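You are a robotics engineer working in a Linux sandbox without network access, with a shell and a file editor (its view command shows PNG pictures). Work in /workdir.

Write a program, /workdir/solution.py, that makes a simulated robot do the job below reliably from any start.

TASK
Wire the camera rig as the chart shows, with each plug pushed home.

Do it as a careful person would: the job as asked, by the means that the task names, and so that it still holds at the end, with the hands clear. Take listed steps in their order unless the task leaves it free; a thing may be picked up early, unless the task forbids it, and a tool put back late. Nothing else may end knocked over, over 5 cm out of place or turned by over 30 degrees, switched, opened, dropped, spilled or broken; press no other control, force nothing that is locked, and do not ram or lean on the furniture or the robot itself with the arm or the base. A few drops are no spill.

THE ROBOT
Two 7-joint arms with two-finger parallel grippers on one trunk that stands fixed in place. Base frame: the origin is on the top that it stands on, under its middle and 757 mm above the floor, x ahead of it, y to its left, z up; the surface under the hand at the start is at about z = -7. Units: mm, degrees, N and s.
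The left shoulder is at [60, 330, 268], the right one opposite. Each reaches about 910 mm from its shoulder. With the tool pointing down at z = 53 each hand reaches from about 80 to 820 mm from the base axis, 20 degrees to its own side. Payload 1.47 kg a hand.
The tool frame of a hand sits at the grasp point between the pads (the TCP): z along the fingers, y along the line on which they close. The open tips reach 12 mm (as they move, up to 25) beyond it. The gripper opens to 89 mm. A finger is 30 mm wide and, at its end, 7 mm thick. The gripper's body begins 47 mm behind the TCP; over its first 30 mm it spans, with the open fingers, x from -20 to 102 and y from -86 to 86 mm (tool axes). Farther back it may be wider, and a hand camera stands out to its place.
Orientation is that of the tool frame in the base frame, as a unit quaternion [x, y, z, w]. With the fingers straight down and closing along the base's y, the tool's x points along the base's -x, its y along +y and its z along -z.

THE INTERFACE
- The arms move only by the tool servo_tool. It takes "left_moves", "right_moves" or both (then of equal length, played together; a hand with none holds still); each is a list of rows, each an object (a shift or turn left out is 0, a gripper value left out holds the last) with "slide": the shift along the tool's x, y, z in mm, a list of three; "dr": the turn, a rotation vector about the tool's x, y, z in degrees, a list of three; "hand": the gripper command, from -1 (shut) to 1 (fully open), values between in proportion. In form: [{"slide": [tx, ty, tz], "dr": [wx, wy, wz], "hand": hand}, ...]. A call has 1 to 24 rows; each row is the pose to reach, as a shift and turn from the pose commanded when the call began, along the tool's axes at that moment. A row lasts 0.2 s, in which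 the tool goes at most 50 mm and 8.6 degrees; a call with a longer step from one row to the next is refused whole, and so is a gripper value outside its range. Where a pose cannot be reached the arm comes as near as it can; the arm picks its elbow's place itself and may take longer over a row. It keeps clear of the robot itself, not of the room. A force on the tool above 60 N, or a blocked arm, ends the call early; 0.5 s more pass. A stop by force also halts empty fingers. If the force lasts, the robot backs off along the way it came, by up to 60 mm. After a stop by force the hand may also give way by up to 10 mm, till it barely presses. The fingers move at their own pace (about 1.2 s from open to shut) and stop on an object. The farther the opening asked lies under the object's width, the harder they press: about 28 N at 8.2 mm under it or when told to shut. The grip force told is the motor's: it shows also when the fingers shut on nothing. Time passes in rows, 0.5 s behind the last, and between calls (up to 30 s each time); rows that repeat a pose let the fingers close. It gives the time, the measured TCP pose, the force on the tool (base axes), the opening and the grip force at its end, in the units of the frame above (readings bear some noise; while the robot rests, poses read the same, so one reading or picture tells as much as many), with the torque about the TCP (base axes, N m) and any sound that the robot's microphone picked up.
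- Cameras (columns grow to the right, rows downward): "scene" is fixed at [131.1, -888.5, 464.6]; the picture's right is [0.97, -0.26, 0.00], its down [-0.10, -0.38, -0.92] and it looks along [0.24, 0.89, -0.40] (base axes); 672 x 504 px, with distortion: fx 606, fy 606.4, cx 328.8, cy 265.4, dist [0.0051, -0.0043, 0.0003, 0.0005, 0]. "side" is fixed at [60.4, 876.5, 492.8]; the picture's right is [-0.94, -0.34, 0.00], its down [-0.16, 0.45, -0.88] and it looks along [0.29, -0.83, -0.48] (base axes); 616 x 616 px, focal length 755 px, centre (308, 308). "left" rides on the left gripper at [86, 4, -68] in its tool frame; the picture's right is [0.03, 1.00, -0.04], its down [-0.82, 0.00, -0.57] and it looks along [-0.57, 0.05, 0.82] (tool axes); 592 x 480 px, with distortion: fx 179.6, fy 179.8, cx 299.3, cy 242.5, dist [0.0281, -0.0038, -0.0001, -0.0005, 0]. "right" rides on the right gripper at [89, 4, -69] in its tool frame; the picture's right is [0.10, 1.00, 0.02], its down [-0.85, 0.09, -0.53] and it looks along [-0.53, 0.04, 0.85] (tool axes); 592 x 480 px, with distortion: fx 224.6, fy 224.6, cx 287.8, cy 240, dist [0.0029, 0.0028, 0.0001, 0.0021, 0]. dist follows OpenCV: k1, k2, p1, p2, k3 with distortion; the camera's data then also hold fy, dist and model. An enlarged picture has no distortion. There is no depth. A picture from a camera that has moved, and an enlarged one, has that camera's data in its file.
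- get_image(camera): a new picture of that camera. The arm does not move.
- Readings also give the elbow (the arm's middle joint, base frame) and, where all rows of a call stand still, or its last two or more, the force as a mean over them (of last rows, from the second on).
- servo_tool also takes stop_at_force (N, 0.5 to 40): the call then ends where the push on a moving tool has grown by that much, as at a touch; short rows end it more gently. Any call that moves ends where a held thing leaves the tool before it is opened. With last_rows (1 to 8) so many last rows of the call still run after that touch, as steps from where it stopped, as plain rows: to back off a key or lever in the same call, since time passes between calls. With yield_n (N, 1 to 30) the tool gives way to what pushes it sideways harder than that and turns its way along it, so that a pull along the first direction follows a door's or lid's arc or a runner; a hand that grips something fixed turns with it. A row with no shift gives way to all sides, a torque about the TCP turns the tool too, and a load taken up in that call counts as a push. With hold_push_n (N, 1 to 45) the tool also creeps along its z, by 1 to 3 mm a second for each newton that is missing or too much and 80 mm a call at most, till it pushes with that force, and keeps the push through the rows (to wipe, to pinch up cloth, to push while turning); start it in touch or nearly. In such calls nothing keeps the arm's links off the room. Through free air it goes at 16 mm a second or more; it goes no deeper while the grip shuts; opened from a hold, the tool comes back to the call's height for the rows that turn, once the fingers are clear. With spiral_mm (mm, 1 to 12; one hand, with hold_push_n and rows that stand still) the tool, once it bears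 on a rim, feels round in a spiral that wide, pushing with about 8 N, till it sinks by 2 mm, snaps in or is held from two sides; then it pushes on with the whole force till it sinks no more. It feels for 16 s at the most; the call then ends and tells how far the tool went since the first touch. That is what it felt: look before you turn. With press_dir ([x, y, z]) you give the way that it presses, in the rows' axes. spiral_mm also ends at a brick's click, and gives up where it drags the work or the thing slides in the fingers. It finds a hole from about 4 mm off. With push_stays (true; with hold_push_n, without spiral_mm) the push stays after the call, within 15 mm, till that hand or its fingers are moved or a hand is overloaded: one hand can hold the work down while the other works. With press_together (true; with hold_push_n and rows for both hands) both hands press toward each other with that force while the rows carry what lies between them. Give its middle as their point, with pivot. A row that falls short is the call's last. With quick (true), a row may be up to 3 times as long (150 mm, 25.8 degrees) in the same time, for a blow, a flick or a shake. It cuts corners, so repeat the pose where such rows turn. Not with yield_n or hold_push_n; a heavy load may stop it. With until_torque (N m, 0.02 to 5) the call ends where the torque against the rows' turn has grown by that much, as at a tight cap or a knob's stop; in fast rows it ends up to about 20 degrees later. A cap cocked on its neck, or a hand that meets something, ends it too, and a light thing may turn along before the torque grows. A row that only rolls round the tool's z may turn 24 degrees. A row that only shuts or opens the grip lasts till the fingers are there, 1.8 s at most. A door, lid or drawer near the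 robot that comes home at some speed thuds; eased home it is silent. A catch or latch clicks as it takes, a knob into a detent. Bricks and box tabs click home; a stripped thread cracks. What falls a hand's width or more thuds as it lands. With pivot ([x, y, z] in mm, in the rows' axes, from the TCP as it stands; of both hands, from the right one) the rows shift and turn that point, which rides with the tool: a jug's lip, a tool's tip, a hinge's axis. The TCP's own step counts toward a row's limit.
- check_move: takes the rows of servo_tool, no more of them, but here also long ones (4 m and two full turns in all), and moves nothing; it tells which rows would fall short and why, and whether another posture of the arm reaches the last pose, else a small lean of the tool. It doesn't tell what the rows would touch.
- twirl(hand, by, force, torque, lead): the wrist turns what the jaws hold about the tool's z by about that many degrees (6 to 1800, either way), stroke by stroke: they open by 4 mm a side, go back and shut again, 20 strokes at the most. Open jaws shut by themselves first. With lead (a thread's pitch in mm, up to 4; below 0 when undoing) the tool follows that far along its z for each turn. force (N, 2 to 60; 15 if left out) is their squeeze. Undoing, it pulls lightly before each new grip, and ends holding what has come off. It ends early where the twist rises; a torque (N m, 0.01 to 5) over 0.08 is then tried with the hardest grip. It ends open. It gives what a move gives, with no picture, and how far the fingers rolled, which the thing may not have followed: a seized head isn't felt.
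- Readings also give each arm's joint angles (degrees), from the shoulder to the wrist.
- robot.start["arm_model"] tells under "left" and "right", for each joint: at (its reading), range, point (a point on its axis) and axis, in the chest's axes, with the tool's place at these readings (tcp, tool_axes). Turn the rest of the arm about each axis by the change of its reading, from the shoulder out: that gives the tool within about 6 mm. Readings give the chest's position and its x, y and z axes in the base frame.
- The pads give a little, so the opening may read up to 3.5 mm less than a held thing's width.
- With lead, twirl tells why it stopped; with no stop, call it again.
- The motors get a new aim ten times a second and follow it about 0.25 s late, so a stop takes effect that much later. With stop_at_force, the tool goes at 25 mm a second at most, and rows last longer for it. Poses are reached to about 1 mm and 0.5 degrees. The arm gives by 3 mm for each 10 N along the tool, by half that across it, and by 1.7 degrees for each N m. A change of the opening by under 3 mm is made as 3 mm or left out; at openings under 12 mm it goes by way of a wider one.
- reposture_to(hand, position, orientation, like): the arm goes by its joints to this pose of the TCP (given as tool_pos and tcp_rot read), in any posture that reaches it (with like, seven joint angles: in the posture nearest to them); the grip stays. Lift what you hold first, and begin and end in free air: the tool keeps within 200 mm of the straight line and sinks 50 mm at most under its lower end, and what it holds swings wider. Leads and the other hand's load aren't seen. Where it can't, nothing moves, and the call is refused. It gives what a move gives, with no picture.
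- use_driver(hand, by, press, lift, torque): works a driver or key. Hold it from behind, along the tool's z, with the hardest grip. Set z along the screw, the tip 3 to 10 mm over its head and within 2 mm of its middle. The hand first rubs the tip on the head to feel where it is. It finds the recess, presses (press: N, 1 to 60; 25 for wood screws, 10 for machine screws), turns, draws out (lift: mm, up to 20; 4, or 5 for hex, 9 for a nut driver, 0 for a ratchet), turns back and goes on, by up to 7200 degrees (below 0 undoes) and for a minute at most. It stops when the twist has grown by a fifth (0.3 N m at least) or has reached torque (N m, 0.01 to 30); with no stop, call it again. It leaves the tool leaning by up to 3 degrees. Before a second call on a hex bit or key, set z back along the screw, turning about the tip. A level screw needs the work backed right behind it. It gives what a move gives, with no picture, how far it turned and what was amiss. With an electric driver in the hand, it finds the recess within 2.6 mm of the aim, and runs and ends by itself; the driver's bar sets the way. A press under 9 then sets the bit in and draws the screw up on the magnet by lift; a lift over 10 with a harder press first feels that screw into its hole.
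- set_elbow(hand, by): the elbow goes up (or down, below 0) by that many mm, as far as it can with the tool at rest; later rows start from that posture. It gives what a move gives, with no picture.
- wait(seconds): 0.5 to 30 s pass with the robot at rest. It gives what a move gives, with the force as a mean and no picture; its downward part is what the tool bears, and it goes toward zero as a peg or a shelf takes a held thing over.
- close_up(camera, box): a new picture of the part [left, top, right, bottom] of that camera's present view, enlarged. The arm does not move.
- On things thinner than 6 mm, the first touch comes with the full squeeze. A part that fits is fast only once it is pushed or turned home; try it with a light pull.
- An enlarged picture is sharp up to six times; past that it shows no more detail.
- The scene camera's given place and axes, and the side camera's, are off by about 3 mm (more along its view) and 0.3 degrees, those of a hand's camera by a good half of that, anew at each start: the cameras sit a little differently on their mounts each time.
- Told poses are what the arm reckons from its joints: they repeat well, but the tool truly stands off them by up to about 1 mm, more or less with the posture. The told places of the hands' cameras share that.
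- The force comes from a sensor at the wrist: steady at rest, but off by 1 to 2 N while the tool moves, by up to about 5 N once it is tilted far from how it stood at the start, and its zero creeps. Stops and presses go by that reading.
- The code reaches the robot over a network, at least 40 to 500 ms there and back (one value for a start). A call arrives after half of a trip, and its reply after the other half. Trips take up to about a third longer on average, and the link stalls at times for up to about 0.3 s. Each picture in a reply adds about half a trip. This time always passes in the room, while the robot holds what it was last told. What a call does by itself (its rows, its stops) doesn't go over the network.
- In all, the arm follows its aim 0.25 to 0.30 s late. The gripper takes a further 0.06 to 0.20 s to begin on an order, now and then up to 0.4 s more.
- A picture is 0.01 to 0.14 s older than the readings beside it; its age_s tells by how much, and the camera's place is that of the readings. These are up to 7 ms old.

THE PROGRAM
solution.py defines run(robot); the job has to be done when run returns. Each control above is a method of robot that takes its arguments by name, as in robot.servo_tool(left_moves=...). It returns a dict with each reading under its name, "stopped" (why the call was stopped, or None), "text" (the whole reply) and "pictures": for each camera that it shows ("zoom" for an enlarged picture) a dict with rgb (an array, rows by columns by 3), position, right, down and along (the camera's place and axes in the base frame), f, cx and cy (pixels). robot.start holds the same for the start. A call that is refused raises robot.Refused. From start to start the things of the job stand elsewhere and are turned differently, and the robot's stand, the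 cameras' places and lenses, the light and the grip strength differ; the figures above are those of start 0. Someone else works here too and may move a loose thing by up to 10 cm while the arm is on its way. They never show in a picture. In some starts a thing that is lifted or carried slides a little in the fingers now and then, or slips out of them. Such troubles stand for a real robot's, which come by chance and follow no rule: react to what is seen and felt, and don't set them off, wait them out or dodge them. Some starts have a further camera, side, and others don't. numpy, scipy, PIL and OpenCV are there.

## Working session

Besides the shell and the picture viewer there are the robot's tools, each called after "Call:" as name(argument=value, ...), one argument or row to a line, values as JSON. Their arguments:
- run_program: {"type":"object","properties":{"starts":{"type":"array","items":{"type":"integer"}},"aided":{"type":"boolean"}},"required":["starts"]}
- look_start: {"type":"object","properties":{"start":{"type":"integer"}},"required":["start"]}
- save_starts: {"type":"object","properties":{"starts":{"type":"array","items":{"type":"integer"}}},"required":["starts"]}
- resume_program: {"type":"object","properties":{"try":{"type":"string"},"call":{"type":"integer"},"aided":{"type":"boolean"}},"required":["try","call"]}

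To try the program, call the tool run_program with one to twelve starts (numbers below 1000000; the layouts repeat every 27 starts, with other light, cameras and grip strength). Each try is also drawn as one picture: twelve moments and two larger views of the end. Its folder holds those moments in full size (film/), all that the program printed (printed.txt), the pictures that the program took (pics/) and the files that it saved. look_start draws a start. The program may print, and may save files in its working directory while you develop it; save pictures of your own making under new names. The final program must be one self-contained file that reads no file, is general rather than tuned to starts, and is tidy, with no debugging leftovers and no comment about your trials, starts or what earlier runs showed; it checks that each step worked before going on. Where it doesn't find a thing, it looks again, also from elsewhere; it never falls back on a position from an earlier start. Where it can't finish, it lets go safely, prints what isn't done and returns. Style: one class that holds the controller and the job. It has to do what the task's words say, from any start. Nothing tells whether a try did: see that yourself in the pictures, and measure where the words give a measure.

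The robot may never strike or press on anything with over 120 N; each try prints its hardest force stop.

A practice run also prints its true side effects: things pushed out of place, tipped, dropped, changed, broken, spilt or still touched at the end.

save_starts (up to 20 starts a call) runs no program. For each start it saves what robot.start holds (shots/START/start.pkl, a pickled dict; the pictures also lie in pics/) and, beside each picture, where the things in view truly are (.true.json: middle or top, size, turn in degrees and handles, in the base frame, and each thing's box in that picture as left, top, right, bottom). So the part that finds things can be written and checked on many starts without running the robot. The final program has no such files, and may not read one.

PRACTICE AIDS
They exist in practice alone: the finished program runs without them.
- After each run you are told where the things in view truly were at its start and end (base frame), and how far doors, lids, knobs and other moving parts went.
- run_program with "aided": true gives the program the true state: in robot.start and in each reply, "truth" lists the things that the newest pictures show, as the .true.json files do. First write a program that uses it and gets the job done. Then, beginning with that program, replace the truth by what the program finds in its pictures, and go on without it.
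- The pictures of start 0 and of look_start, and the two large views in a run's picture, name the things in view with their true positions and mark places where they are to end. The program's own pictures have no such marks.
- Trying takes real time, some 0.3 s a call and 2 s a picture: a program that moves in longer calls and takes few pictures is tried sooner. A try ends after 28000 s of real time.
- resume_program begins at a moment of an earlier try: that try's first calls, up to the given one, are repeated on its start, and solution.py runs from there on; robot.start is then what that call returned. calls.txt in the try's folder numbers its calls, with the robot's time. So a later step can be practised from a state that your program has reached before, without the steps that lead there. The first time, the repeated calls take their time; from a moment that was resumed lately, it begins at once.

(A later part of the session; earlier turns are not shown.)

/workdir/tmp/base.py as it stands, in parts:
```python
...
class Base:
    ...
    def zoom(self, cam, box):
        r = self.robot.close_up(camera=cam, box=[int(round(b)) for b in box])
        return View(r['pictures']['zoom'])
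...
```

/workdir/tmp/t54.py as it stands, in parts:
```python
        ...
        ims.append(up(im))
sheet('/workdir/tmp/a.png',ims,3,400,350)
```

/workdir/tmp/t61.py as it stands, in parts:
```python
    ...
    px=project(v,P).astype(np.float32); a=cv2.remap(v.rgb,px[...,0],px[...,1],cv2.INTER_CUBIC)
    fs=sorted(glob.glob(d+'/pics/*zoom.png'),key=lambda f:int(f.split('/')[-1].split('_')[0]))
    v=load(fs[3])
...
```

Call:
run_program(
  starts=[702981,88808,392277,83492,986074,236734,513527,742734,256337,957817,209506,546936],
)

```text
start 702981: the program ran to its end; ended at 958 s after 479 calls; force stops 0; side effects: none; picture: runs/033_start702981/film.png
truly, at the start (base frame, mm): red lead middle [305.0, 376.0, 3.0]; red plug middle [426.0, 344.0, 5.0], turned -124.0 degrees; red plug middle [412.0, 287.0, 5.0], turned -124.0 degrees; blue lead middle [270.0, 411.0, 1.0]; blue plug middle [348.0, 513.0, 4.0], turned -58.0 degrees; blue plug middle [395.0, 439.0, 4.0], turned -58.0 degrees; black lead middle [314.0, 154.0, 1.0]; black plug middle [432.0, 204.0, 5.0], turned -87.0 degrees; black plug middle [437.0, 116.0, 5.0], turned -87.0 degrees; green lead middle [212.0, -21.0, 1.0]; green plug middle [328.0, -30.0, 4.0], turned -86.0 degrees; green plug middle [340.0, 4.0, 4.0], turned -87.0 degrees; white lead middle [306.0, 144.0, 3.0]; white plug middle [392.0, 36.0, 4.0], turned -132.0 degrees; white plug middle [443.0, 174.0, 4.0], turned -99.0 degrees; yellow lead middle [257.0, -302.0, 1.0]
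truly, at the end (base frame, mm): red lead middle [373.0, 327.0, 15.0]; red plug middle [477.0, 480.0, 31.0], turned -90.0 degrees; red plug middle [475.0, 194.0, 31.0], turned -90.0 degrees; blue lead middle [362.0, 282.0, 16.0]; blue plug middle [467.0, 385.0, 31.0], turned -90.0 degrees; blue plug middle [466.0, 153.0, 31.0], turned -91.0 degrees; black lead middle [354.0, 205.0, 11.0]; black plug middle [465.0, 290.0, 31.0], turned -89.0 degrees; black plug middle [466.0, 111.0, 30.0], turned -91.0 degrees; green lead middle [351.0, -24.0, 12.0]; green plug middle [466.0, -110.0, 30.0], turned -91.0 degrees; green plug middle [467.0, 69.0, 31.0], turned -90.0 degrees; white lead middle [357.0, -90.0, 14.0]; white plug middle [463.0, -204.0, 31.0], turned -91.0 degrees; white plug middle [465.0, 28.0, 30.0], turned -90.0 degrees; yellow lead middle [368.0, -155.0, 14.0]
All twelve plugs are home.

start 88808: the program ran to its end; ended at 998 s after 484 calls; force stops 0; side effects: none; picture: runs/033_start88808/film.png
truly, at the start (base frame, mm): red lead middle [288.0, 182.0, -3.0]; red plug middle [399.0, 264.0, 0.0], turned -72.0 degrees; red plug middle [425.0, 180.0, 0.0], turned -72.0 degrees; blue lead middle [229.0, 274.0, -3.0]; blue plug middle [270.0, 403.0, 0.0], turned -45.0 degrees; blue plug middle [360.0, 308.0, 0.0], turned -37.0 degrees; black lead middle [295.0, 52.0, -2.0]; black plug middle [443.0, 106.0, 0.0], turned -79.0 degrees; black plug middle [372.0, 30.0, 0.0], turned -58.0 degrees; green lead middle [308.0, -255.0, -3.0]; green plug middle [437.0, -237.0, 0.0], turned -62.0 degrees; green plug middle [396.0, -159.0, 0.0], turned -62.0 degrees; white lead middle [277.0, 40.0, 0.0]; white plug middle [370.0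, -50.0, 0.0], turned -104.0 degrees; white plug middle [414.0, 79.0, 0.0], turned -91.0 degrees; yellow lead middle [266.0, -407.0, -3.0]
truly, at the end (base frame, mm): red lead middle [369.0, 259.0, 9.0]; red plug middle [460.0, 419.0, 26.0], turned -86.0 degrees; red plug middle [478.0, 131.0, 26.0], turned -86.0 degrees; blue lead middle [355.0, 199.0, 9.0]; blue plug middle [455.0, 322.0, 26.0], turned -84.0 degrees; blue plug middle [469.0, 90.0, 25.0], turned -87.0 degrees; black lead middle [414.0, 76.0, 15.0]; black plug middle [462.0, 227.0, 25.0], turned -84.0 degrees; black plug middle [472.0, 49.0, 25.0], turned -86.0 degrees; green lead middle [370.0, -101.0, 6.0]; green plug middle [489.0, -171.0, 26.0], turned -87.0 degrees; green plug middle [477.0, 8.0, 26.0], turned -84.0 degrees; white lead middle [392.0, -130.0, 12.0]; white plug middle [491.0, -264.0, 26.0], turned -91.0 degrees; white plug middle [478.0, -32.0, 27.0], turned -87.0 degrees; yellow lead middle [394.0, -221.0, 10.0]
All twelve plugs are home.

start 392277: the program ran to its end; ended at 954 s after 449 calls; force stops 0; side effects: none; picture: runs/033_start392277/film.png
truly, at the start (base frame, mm): red lead middle [340.0, 314.0, -4.0]; red plug middle [488.0, 377.0, 0.0], turned -83.0 degrees; red plug middle [442.0, 229.0, 0.0], turned -111.0 degrees; blue lead middle [297.0, 506.0, -4.0]; blue plug middle [415.0, 456.0, 0.0], turned -134.0 degrees; blue plug middle [378.0, 429.0, 0.0], turned -107.0 degrees; black lead middle [293.0, 148.0, -4.0]; black plug middle [419.0, 182.0, 0.0], turned -94.0 degrees; black plug middle [400.0, 144.0, 0.0], turned -61.0 degrees; green lead middle [252.0, -34.0, -2.0]; green plug middle [307.0, -126.0, 0.0], turned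 -102.0 degrees; green plug middle [392.0, -77.0, 0.0], turned -134.0 degrees; white lead middle [306.0, 25.0, -4.0]; white plug middle [395.0, -6.0, 0.0], turned -60.0 degrees; white plug middle [439.0, 72.0, 0.0], turned -69.0 degrees; yellow lead middle [194.0, -218.0, -4.0]
truly, at the end (base frame, mm): red lead middle [438.0, 361.0, 7.0]; red plug middle [563.0, 482.0, 25.0], turned -99.0 degrees; red plug middle [517.0, 198.0, 25.0], turned -100.0 degrees; blue lead middle [414.0, 292.0, 9.0]; blue plug middle [539.0, 390.0, 25.0], turned -99.0 degrees; blue plug middle [501.0, 160.0, 25.0], turned -101.0 degrees; black lead middle [396.0, 227.0, 8.0]; black plug middle [523.0, 296.0, 25.0], turned -99.0 degrees; black plug middle [495.0, 119.0, 25.0], turned -100.0 degrees; green lead middle [361.0, 6.0, 8.0]; green plug middle [461.0, -99.0, 25.0], turned -100.0 degrees; green plug middle [490.0, 78.0, 25.0], turned -99.0 degrees; white lead middle [360.0, -52.0, 8.0]; white plug middle [444.0, -192.0, 25.0], turned -101.0 degrees; white plug middle [481.0, 38.0, 25.0], turned -98.0 degrees; yellow lead middle [359.0, -125.0, 9.0]
All twelve plugs are home.

start 83492: the program ran to its end; ended at 1100 s after 486 calls; force stops 0; side effects: none; picture: runs/033_start83492/film.png
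truly, at the start (base frame, mm): red lead middle [284.0, 45.0, -4.0]; red plug middle [427.0, 106.0, 0.0], turned -62.0 degrees; red plug middle [377.0, 43.0, 0.0], turned -42.0 degrees; blue lead middle [328.0, 301.0, -4.0]; blue plug middle [466.0, 233.0, 0.0], turned -136.0 degrees; blue plug middle [358.0, 203.0, 0.0], turned -128.0 degrees; black lead middle [339.0, -47.0, -4.0]; black plug middle [446.0, 24.0, 0.0], turned -71.0 degrees; black plug middle [464.0, -47.0, 0.0], turned -85.0 degrees; green lead middle [213.0, -224.0, -2.0]; green plug middle [329.0, -295.0, 0.0], turned -94.0 degrees; green plug middle [340.0, -176.0, 0.0], turned -102.0 degrees; white lead middle [256.0, -157.0, -4.0]; white plug middle [365.0, -214.0, 0.0], turned -90.0 degrees; white plug middle [382.0, -102.0, 0.0], turned -60.0 degrees; yellow lead middle [243.0, -330.0, -4.0]
truly, at the end (base frame, mm): red lead middle [409.0, 124.0, 9.0]; red plug middle [538.0, 249.0, 27.0], turned -100.0 degrees; red plug middle [489.0, -31.0, 27.0], turned -100.0 degrees; blue lead middle [396.0, 73.0, 10.0]; blue plug middle [512.0, 158.0, 26.0], turned -100.0 degrees; blue plug middle [471.0, -70.0, 27.0], turned -101.0 degrees; black lead middle [366.0, -10.0, 8.0]; black plug middle [495.0, 64.0, 26.0], turned -99.0 degrees; black plug middle [464.0, -112.0, 26.0], turned -101.0 degrees; green lead middle [328.0, -225.0, 8.0]; green plug middle [427.0, -330.0, 26.0], turned -100.0 degrees; green plug middle [459.0, -154.0, 26.0], turned -100.0 degrees; white lead middle [323.0, -285.0, 10.0]; white plug middle [408.0, -423.0, 26.0], turned -101.0 degrees; white plug middle [448.0, -196.0, 28.0], turned -99.0 degrees; yellow lead middle [322.0, -361.0, 11.0]
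All twelve plugs are home.

start 986074: the program ran to its end; ended at 919 s after 490 calls; force stops 0; side effects: none; picture: runs/033_start986074/film.png
truly, at the start (base frame, mm): red lead middle [221.0, 84.0, -3.0]; red plug middle [342.0, 150.0, 1.0], turned -88.0 degrees; red plug middle [345.0, 101.0, 1.0], turned -59.0 degrees; blue lead middle [236.0, 258.0, -3.0]; blue plug middle [347.0, 277.0, 1.0], turned -102.0 degrees; blue plug middle [362.0, 196.0, 1.0], turned -106.0 degrees; black lead middle [333.0, -9.0, -2.0]; black plug middle [417.0, 89.0, 1.0], turned -52.0 degrees; black plug middle [476.0, -38.0, 1.0], turned -78.0 degrees; green lead middle [235.0, -141.0, -2.0]; green plug middle [367.0, -127.0, 1.0], turned -57.0 degrees; green plug middle [327.0, -63.0, 1.0], turned -82.0 degrees; white lead middle [331.0, -39.0, -3.0]; white plug middle [466.0, -63.0, 1.0], turned -76.0 degrees; white plug middle [424.0, 28.0, 1.0], turned -111.0 degrees; yellow lead middle [383.0, -419.0, -3.0]
truly, at the end (base frame, mm): red lead middle [352.0, 247.0, 10.0]; red plug middle [416.0, 427.0, 27.0], turned -80.0 degrees; red plug middle [464.0, 146.0, 27.0], turned -80.0 degrees; blue lead middle [336.0, 198.0, 9.0]; blue plug middle [422.0, 331.0, 27.0], turned -80.0 degrees; blue plug middle [463.0, 103.0, 27.0], turned -81.0 degrees; black lead middle [346.0, 119.0, 9.0]; black plug middle [439.0, 238.0, 27.0], turned -79.0 degrees; black plug middle [470.0, 61.0, 27.0], turned -77.0 degrees; green lead middle [386.0, -56.0, 10.0]; green plug middle [510.0, -155.0, 27.0], turned -81.0 degrees; green plug middle [479.0, 21.0, 27.0], turned -81.0 degrees; white lead middle [400.0, -154.0, 8.0]; white plug middle [525.0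, -249.0, 26.0], turned -81.0 degrees; white plug middle [485.0, -22.0, 27.0], turned -79.0 degrees; yellow lead middle [421.0, -219.0, 12.0]
All twelve plugs are home.

start 236734: the program ran to its end; ended at 904 s after 410 calls; force stops 0; side effects: none; picture: runs/033_start236734/film.png
truly, at the start (base frame, mm): red lead middle [291.0, 203.0, 3.0]; red plug middle [378.0, 282.0, 6.0], turned -80.0 degrees; red plug middle [445.0, 217.0, 6.0], turned -68.0 degrees; blue lead middle [255.0, 435.0, 3.0]; blue plug middle [383.0, 385.0, 6.0], turned -122.0 degrees; blue plug middle [322.0, 346.0, 6.0], turned -138.0 degrees; black lead middle [277.0, 72.0, 3.0]; black plug middle [399.0, 112.0, 6.0], turned -94.0 degrees; black plug middle [399.0, 23.0, 6.0], turned -93.0 degrees; green lead middle [255.0, -139.0, 3.0]; green plug middle [370.0, -216.0, 6.0], turned -101.0 degrees; green plug middle [369.0, -144.0, 6.0], turned -125.0 degrees; white lead middle [265.0, 11.0, 3.0]; white plug middle [392.0, -14.0, 6.0], turned -82.0 degrees; white plug middle [379.0, 73.0, 6.0], turned -83.0 degrees; yellow lead middle [223.0, -261.0, 3.0]
truly, at the end (base frame, mm): red lead middle [372.0, 255.0, 18.0]; red plug middle [492.0, 379.0, 33.0], turned -95.0 degrees; red plug middle [465.0, 98.0, 33.0], turned -96.0 degrees; blue lead middle [354.0, 173.0, 15.0]; blue plug middle [473.0, 285.0, 33.0], turned -95.0 degrees; blue plug middle [451.0, 56.0, 33.0], turned -97.0 degrees; black lead middle [341.0, 116.0, 14.0]; black plug middle [463.0, 190.0, 33.0], turned -94.0 degrees; black plug middle [447.0, 13.0, 33.0], turned -96.0 degrees; green lead middle [320.0, -103.0, 14.0]; green plug middle [428.0, -207.0, 33.0], turned -96.0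 degrees; green plug middle [444.0, -30.0, 33.0], turned -95.0 degrees; white lead middle [320.0, -177.0, 16.0]; white plug middle [417.0, -302.0, 33.0], turned -96.0 degrees; white plug middle [439.0, -72.0, 33.0], turned -95.0 degrees; yellow lead middle [324.0, -247.0, 16.0]
All twelve plugs are home.

start 513527: the program ran to its end; ended at 1150 s after 555 calls; force stops 0; side effects: none; picture: runs/033_start513527/film.png
truly, at the start (base frame, mm): red lead middle [352.0, 127.0, -7.0]; red plug middle [473.0, 118.0, -4.0], turned -114.0 degrees; red plug middle [469.0, 51.0, -4.0], turned -139.0 degrees; blue lead middle [359.0, 272.0, -7.0]; blue plug middle [481.0, 340.0, -4.0], turned -77.0 degrees; blue plug middle [476.0, 235.0, -4.0], turned -82.0 degrees; black lead middle [284.0, -32.0, -5.0]; black plug middle [412.0, 0.0, -4.0], turned -90.0 degrees; black plug middle [395.0, -45.0, -3.0], turned -79.0 degrees; green lead middle [234.0, -281.0, -7.0]; green plug middle [317.0, -328.0, -4.0], turned -85.0 degrees; green plug middle [368.0, -325.0, -4.0], turned -126.0 degrees; white lead middle [299.0, -81.0, -6.0]; white plug middle [424.0, -116.0, -4.0], turned -91.0 degrees; white plug middle [412.0, -76.0, -4.0], turned -105.0 degrees; yellow lead middle [206.0, -526.0, -7.0]
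truly, at the end (base frame, mm): red lead middle [408.0, 102.0, 7.0]; red plug middle [531.0, 235.0, 23.0], turned -98.0 degrees; red plug middle [489.0, -46.0, 23.0], turned -99.0 degrees; blue lead middle [382.0, 43.0, 6.0]; blue plug middle [507.0, 142.0, 23.0], turned -98.0 degrees; blue plug middle [473.0, -86.0, 23.0], turned -99.0 degrees; black lead middle [367.0, -22.0, 4.0]; black plug middle [493.0, 49.0, 23.0], turned -98.0 degrees; black plug middle [467.0, -128.0, 23.0], turned -99.0 degrees; green lead middle [333.0, -242.0, 5.0]; green plug middle [436.0, -347.0, 23.0], turned -99.0 degrees; green plug middle [462.0, -170.0, 23.0], turned -98.0 degrees; white lead middle [330.0, -309.0, 6.0]; white plug middle [420.0, -441.0, 23.0], turned -99.0 degrees; white plug middle [454.0, -212.0, 23.0], turned -98.0 degrees; yellow lead middle [331.0, -378.0, 8.0]
All twelve plugs are home.

start 742734: the program ran to its end; ended at 743 s after 388 calls; force stops 0; side effects: none; picture: runs/033_start742734/film.png
truly, at the start (base frame, mm): red lead middle [188.0, 122.0, 1.0]; red plug middle [320.0, 183.0, 5.0], turned -77.0 degrees; red plug middle [311.0, 99.0, 5.0], turned -63.0 degrees; blue lead middle [222.0, 374.0, 1.0]; blue plug middle [346.0, 423.0, 5.0], turned -107.0 degrees; blue plug middle [306.0, 236.0, 5.0], turned -144.0 degrees; black lead middle [256.0, 108.0, 2.0]; black plug middle [401.0, 135.0, 5.0], turned -96.0 degrees; black plug middle [342.0, 23.0, 5.0], turned -119.0 degrees; green lead middle [212.0, -217.0, 2.0]; green plug middle [351.0, -171.0, 5.0], turned -52.0 degrees; green plug middle [240.0, -87.0, 5.0], turned -49.0 degrees; white lead middle [307.0, -192.0, 1.0]; white plug middle [436.0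, -204.0, 5.0], turned -76.0 degrees; white plug middle [414.0, -119.0, 5.0], turned -76.0 degrees; yellow lead middle [223.0, -353.0, 1.0]
truly, at the end (base frame, mm): red lead middle [316.0, 197.0, 13.0]; red plug middle [404.0, 350.0, 31.0], turned -82.0 degrees; red plug middle [440.0, 68.0, 31.0], turned -83.0 degrees; blue lead middle [313.0, 125.0, 14.0]; blue plug middle [406.0, 254.0, 32.0], turned -82.0 degrees; blue plug middle [435.0, 25.0, 31.0], turned -83.0 degrees; black lead middle [317.0, 50.0, 14.0]; black plug middle [419.0, 160.0, 31.0], turned -82.0 degrees; black plug middle [442.0, -17.0, 31.0], turned -83.0 degrees; green lead middle [346.0, -172.0, 13.0]; green plug middle [472.0, -236.0, 31.0], turned -83.0 degrees; green plug middle [448.0, -60.0, 31.0], turned -82.0 degrees; white lead middle [360.0, -229.0, 15.0]; white plug middle [482.0, -331.0, 32.0], turned -83.0 degrees; white plug middle [452.0, -102.0, 31.0], turned -82.0 degrees; yellow lead middle [380.0, -297.0, 15.0]
All twelve plugs are home.

start 256337: the program ran to its end; ended at 991 s after 489 calls; force stops 0; side effects: none; picture: runs/033_start256337/film.png
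truly, at the start (base frame, mm): red lead middle [250.0, 195.0, -6.0]; red plug middle [383.0, 239.0, -2.0], turned -90.0 degrees; red plug middle [382.0, 150.0, -2.0], turned -90.0 degrees; blue lead middle [186.0, 431.0, -6.0]; blue plug middle [272.0, 417.0, -2.0], turned -158.0 degrees; blue plug middle [259.0, 287.0, -2.0], turned -152.0 degrees; black lead middle [222.0, 155.0, -5.0]; black plug middle [340.0, 180.0, -2.0], turned -114.0 degrees; black plug middle [344.0, 111.0, -2.0], turned -78.0 degrees; green lead middle [270.0, -129.0, -6.0]; green plug middle [366.0, -147.0, -2.0], turned -61.0 degrees; green plug middle [411.0, -64.0, -2.0], turned -78.0 degrees; white lead middle [293.0, 45.0, -6.0]; white plug middle [391.0, -29.0, -2.0], turned -102.0 degrees; white plug middle [435.0, 90.0, -2.0], turned -82.0 degrees; yellow lead middle [243.0, -280.0, -6.0]
truly, at the end (base frame, mm): red lead middle [361.0, 339.0, 7.0]; red plug middle [460.0, 486.0, 25.0], turned -86.0 degrees; red plug middle [479.0, 207.0, 25.0], turned -86.0 degrees; blue lead middle [355.0, 268.0, 8.0]; blue plug middle [456.0, 391.0, 25.0], turned -86.0 degrees; blue plug middle [471.0, 163.0, 25.0], turned -88.0 degrees; black lead middle [353.0, 200.0, 6.0]; black plug middle [462.0, 296.0, 25.0], turned -86.0 degrees; black plug middle [475.0, 118.0, 24.0], turned -86.0 degrees; green lead middle [368.0, -24.0, 5.0]; green plug middle [491.0, -103.0, 25.0], turned -86.0 degrees; green plug middle [479.0, 74.0, 25.0], turned -85.0 degrees; white lead middle [379.0, -89.0, 7.0]; white plug middle [496.0, -198.0, 25.0], turned -86.0 degrees; white plug middle [480.0, 31.0, 25.0], turned -86.0 degrees; yellow lead middle [394.0, -163.0, 9.0]
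All twelve plugs are home.

start 957817: the program ran to its end; ended at 850 s after 414 calls; force stops 0; side effects: none; picture: runs/033_start957817/film.png
truly, at the start (base frame, mm): red lead middle [389.0, 369.0, -2.0]; red plug middle [526.0, 369.0, 1.0], turned -109.0 degrees; red plug middle [500.0, 285.0, 1.0], turned -109.0 degrees; blue lead middle [328.0, 448.0, -2.0]; blue plug middle [443.0, 508.0, 1.0], turned -84.0 degrees; blue plug middle [454.0, 416.0, 1.0], turned -80.0 degrees; black lead middle [334.0, 156.0, -3.0]; black plug middle [462.0, 147.0, 1.0], turned -113.0 degrees; black plug middle [427.0, 66.0, 1.0], turned -113.0 degrees; green lead middle [275.0, 16.0, -2.0]; green plug middle [327.0, -103.0, 1.0], turned -138.0 degrees; green plug middle [392.0, -44.0, 1.0], turned -135.0 degrees; white lead middle [291.0, 104.0, -1.0]; white plug middle [392.0, 32.0, 1.0], turned -102.0 degrees; white plug middle [422.0, 110.0, 1.0], turned -103.0 degrees; yellow lead middle [184.0, -195.0, -3.0]
truly, at the end (base frame, mm): red lead middle [472.0, 366.0, 10.0]; red plug middle [610.0, 488.0, 27.0], turned -104.0 degrees; red plug middle [537.0, 213.0, 27.0], turned -105.0 degrees; blue lead middle [450.0, 327.0, 11.0]; blue plug middle [575.0, 399.0, 27.0], turned -104.0 degrees; blue plug middle [517.0, 176.0, 27.0], turned -107.0 degrees; black lead middle [420.0, 219.0, 10.0]; black plug middle [552.0, 306.0, 27.0], turned -103.0 degrees; black plug middle [506.0, 134.0, 27.0], turned -103.0 degrees; green lead middle [361.0, 9.0, 9.0]; green plug middle [451.0, -80.0, 27.0], turned -104.0 degrees; green plug middle [496.0, 93.0, 27.0], turned -104.0 degrees; white lead middle [353.0, -25.0, 11.0]; white plug middle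 [425.0, -171.0, 27.0], turned -105.0 degrees; white plug middle [484.0, 53.0, 27.0], turned -104.0 degrees; yellow lead middle [344.0, -100.0, 14.0]
All twelve plugs are home.

start 209506: the program ran to its end; ended at 925 s after 436 calls; force stops 0; side effects: none; picture: runs/033_start209506/film.png
truly, at the start (base frame, mm): red lead middle [192.0, 203.0, -7.0]; red plug middle [324.0, 268.0, -3.0], turned -84.0 degrees; red plug middle [312.0, 191.0, -3.0], turned -65.0 degrees; blue lead middle [188.0, 235.0, -6.0]; blue plug middle [255.0, 330.0, -3.0], turned -57.0 degrees; blue plug middle [335.0, 247.0, -3.0], turned -74.0 degrees; black lead middle [158.0, 37.0, -7.0]; black plug middle [250.0, 76.0, -3.0], turned -113.0 degrees; black plug middle [286.0, 56.0, -3.0], turned -57.0 degrees; green lead middle [204.0, -191.0, -6.0]; green plug middle [338.0, -120.0, -3.0], turned -49.0 degrees; green plug middle [203.0, -64.0, -2.0], turned -36.0 degrees; white lead middle [211.0, -65.0, -7.0]; white plug middle [338.0, -86.0, -3.0], turned -79.0 degrees; white plug middle [322.0, 0.0, -3.0], turned -79.0 degrees; yellow lead middle [333.0, -252.0, -7.0]
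truly, at the end (base frame, mm): red lead middle [273.0, 253.0, 8.0]; red plug middle [362.0, 409.0, 23.0], turned -83.0 degrees; red plug middle [394.0, 125.0, 24.0], turned -84.0 degrees; blue lead middle [268.0, 183.0, 5.0]; blue plug middle [362.0, 312.0, 23.0], turned -79.0 degrees; blue plug middle [389.0, 83.0, 24.0], turned -84.0 degrees; black lead middle [270.0, 115.0, 7.0]; black plug middle [373.0, 219.0, 24.0], turned -83.0 degrees; black plug middle [394.0, 41.0, 24.0], turned -84.0 degrees; green lead middle [298.0, -109.0, 5.0]; green plug middle [420.0, -178.0, 23.0], turned -84.0 degrees; green plug middle [400.0, -1.0, 23.0], turned -82.0 degrees; white lead middle [308.0, -167.0, 8.0]; white plug middle [428.0, -273.0, 23.0], turned -85.0 degrees; white plug middle [403.0, -42.0, 25.0], turned -83.0 degrees; yellow lead middle [327.0, -237.0, 6.0]
All twelve plugs are home.

start 546936: the program ran to its end; ended at 943 s after 450 calls; force stops 0; side effects: none; picture: runs/033_start546936/film.png
truly, at the start (base frame, mm): red lead middle [273.0, 199.0, -6.0]; red plug middle [411.0, 203.0, -2.0], turned -107.0 degrees; red plug middle [385.0, 119.0, -2.0], turned -107.0 degrees; blue lead middle [328.0, 489.0, -6.0]; blue plug middle [446.0, 416.0, -2.0], turned -123.0 degrees; blue plug middle [346.0, 368.0, -2.0], turned -156.0 degrees; black lead middle [245.0, 115.0, -5.0]; black plug middle [318.0, 176.0, -2.0], turned -111.0 degrees; black plug middle [399.0, 60.0, -2.0], turned -96.0 degrees; green lead middle [143.0, -45.0, -6.0]; green plug middle [224.0, -127.0, -2.0], turned -98.0 degrees; green plug middle [291.0, -39.0, -2.0], turned -110.0 degrees; white lead middle [256.0, -43.0, -3.0]; white plug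 middle [368.0, -95.0, -2.0], turned -98.0 degrees; white plug middle [380.0, -8.0, -2.0], turned -98.0 degrees; yellow lead middle [88.0, -206.0, -6.0]
truly, at the end (base frame, mm): red lead middle [401.0, 306.0, 8.0]; red plug middle [540.0, 412.0, 25.0], turned -105.0 degrees; red plug middle [467.0, 137.0, 25.0], turned -105.0 degrees; blue lead middle [372.0, 239.0, 7.0]; blue plug middle [506.0, 323.0, 24.0], turned -105.0 degrees; blue plug middle [447.0, 100.0, 25.0], turned -107.0 degrees; black lead middle [348.0, 175.0, 7.0]; black plug middle [482.0, 231.0, 24.0], turned -105.0 degrees; black plug middle [436.0, 58.0, 24.0], turned -105.0 degrees; green lead middle [290.0, -44.0, 6.0]; green plug middle [381.0, -156.0, 25.0], turned -105.0 degrees; green plug middle [426.0, 16.0, 25.0], turned -103.0 degrees; white lead middle [281.0, -122.0, 10.0]; white plug middle [355.0, -247.0, 25.0], turned -105.0 degrees; white plug middle [413.0, -24.0, 24.0], turned -103.0 degrees; yellow lead middle [272.0, -176.0, 8.0]
All twelve plugs are home.
```

```bash
cd /workdir && cat > tmp/ends2.py <<'EOF'
import sys,glob,cv2,numpy as np
rows=[]
for d in sys.argv[1:]:
    fs=sorted(glob.glob(d+'/pics/*zoom.png'),key=lambda f:int(f.split('/')[-1].split('_')[0]))[-12:]
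    row=[]
    for f in fs[::-1]:
        im=cv2.imread(f); im=np.clip(im*min(2.5,100/im.mean()),0,255).astype(np.uint8)[::-1,::-1]
        h,w=im.shape[:2]
        row.append(cv2.resize(im[int(0.05*h):int(0.8*h),int(.22*w):int(.78*w)],(120,110),interpolation=cv2.INTER_AREA))
    row=np.hstack(row); cv2.putText(row,d.split('start')[-1],(2,106),0,0.4,(0,255,255)); rows.append(row)
cv2.imwrite('/workdir/tmp/a.png',np.vstack(rows))
EOF
python tmp/ends2.py runs/033*; ls runs/033_start88808
```

```text
calls.txt
film
film.png
pics
printed.txt
solution.py
```

View /workdir/tmp/a.png

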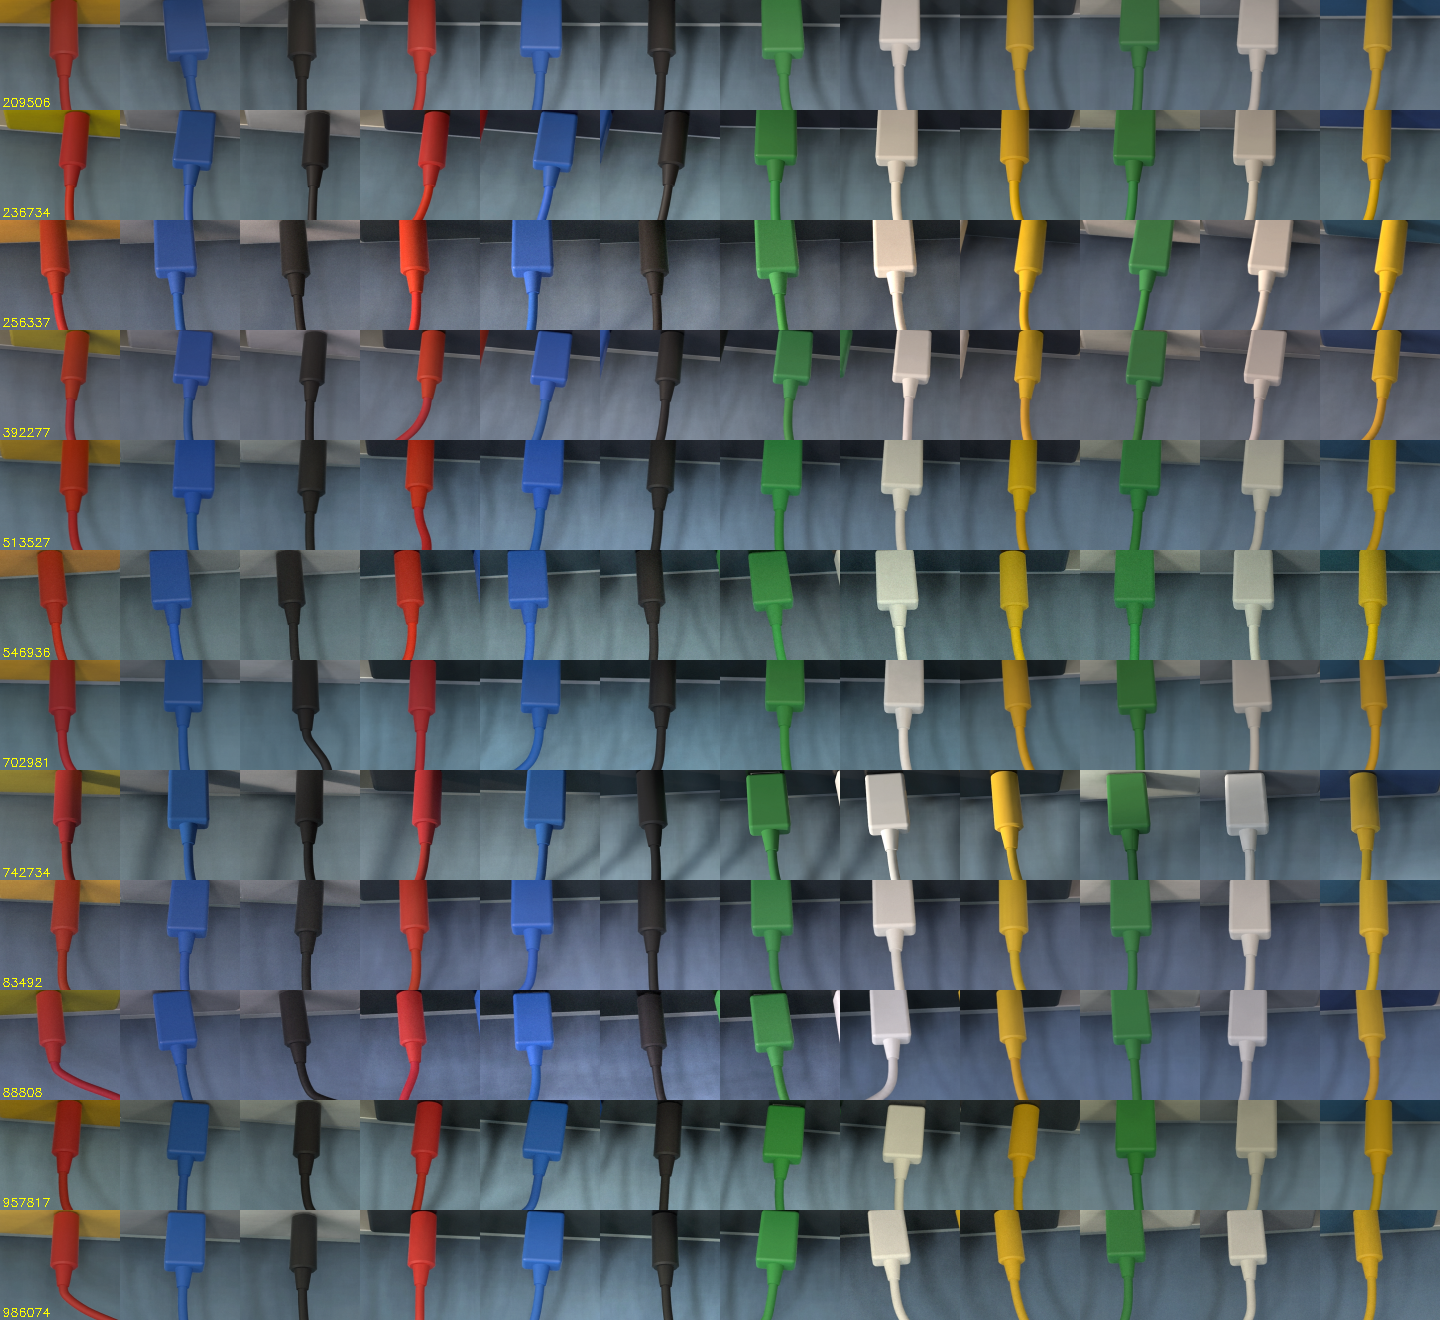

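```bash
cd /workdir && sed -i 's/im\[int(0.05\*h):int(0.8\*h),int(.22\*w):int(.78\*w)\],(120,110)/im[:int(0.3*h),int(.25*w):int(.75*w)],(125,62)/; s/(2,106)/(2,58)/' tmp/ends2.py && python tmp/ends2.py runs/033*
```

```text
(no output)
```

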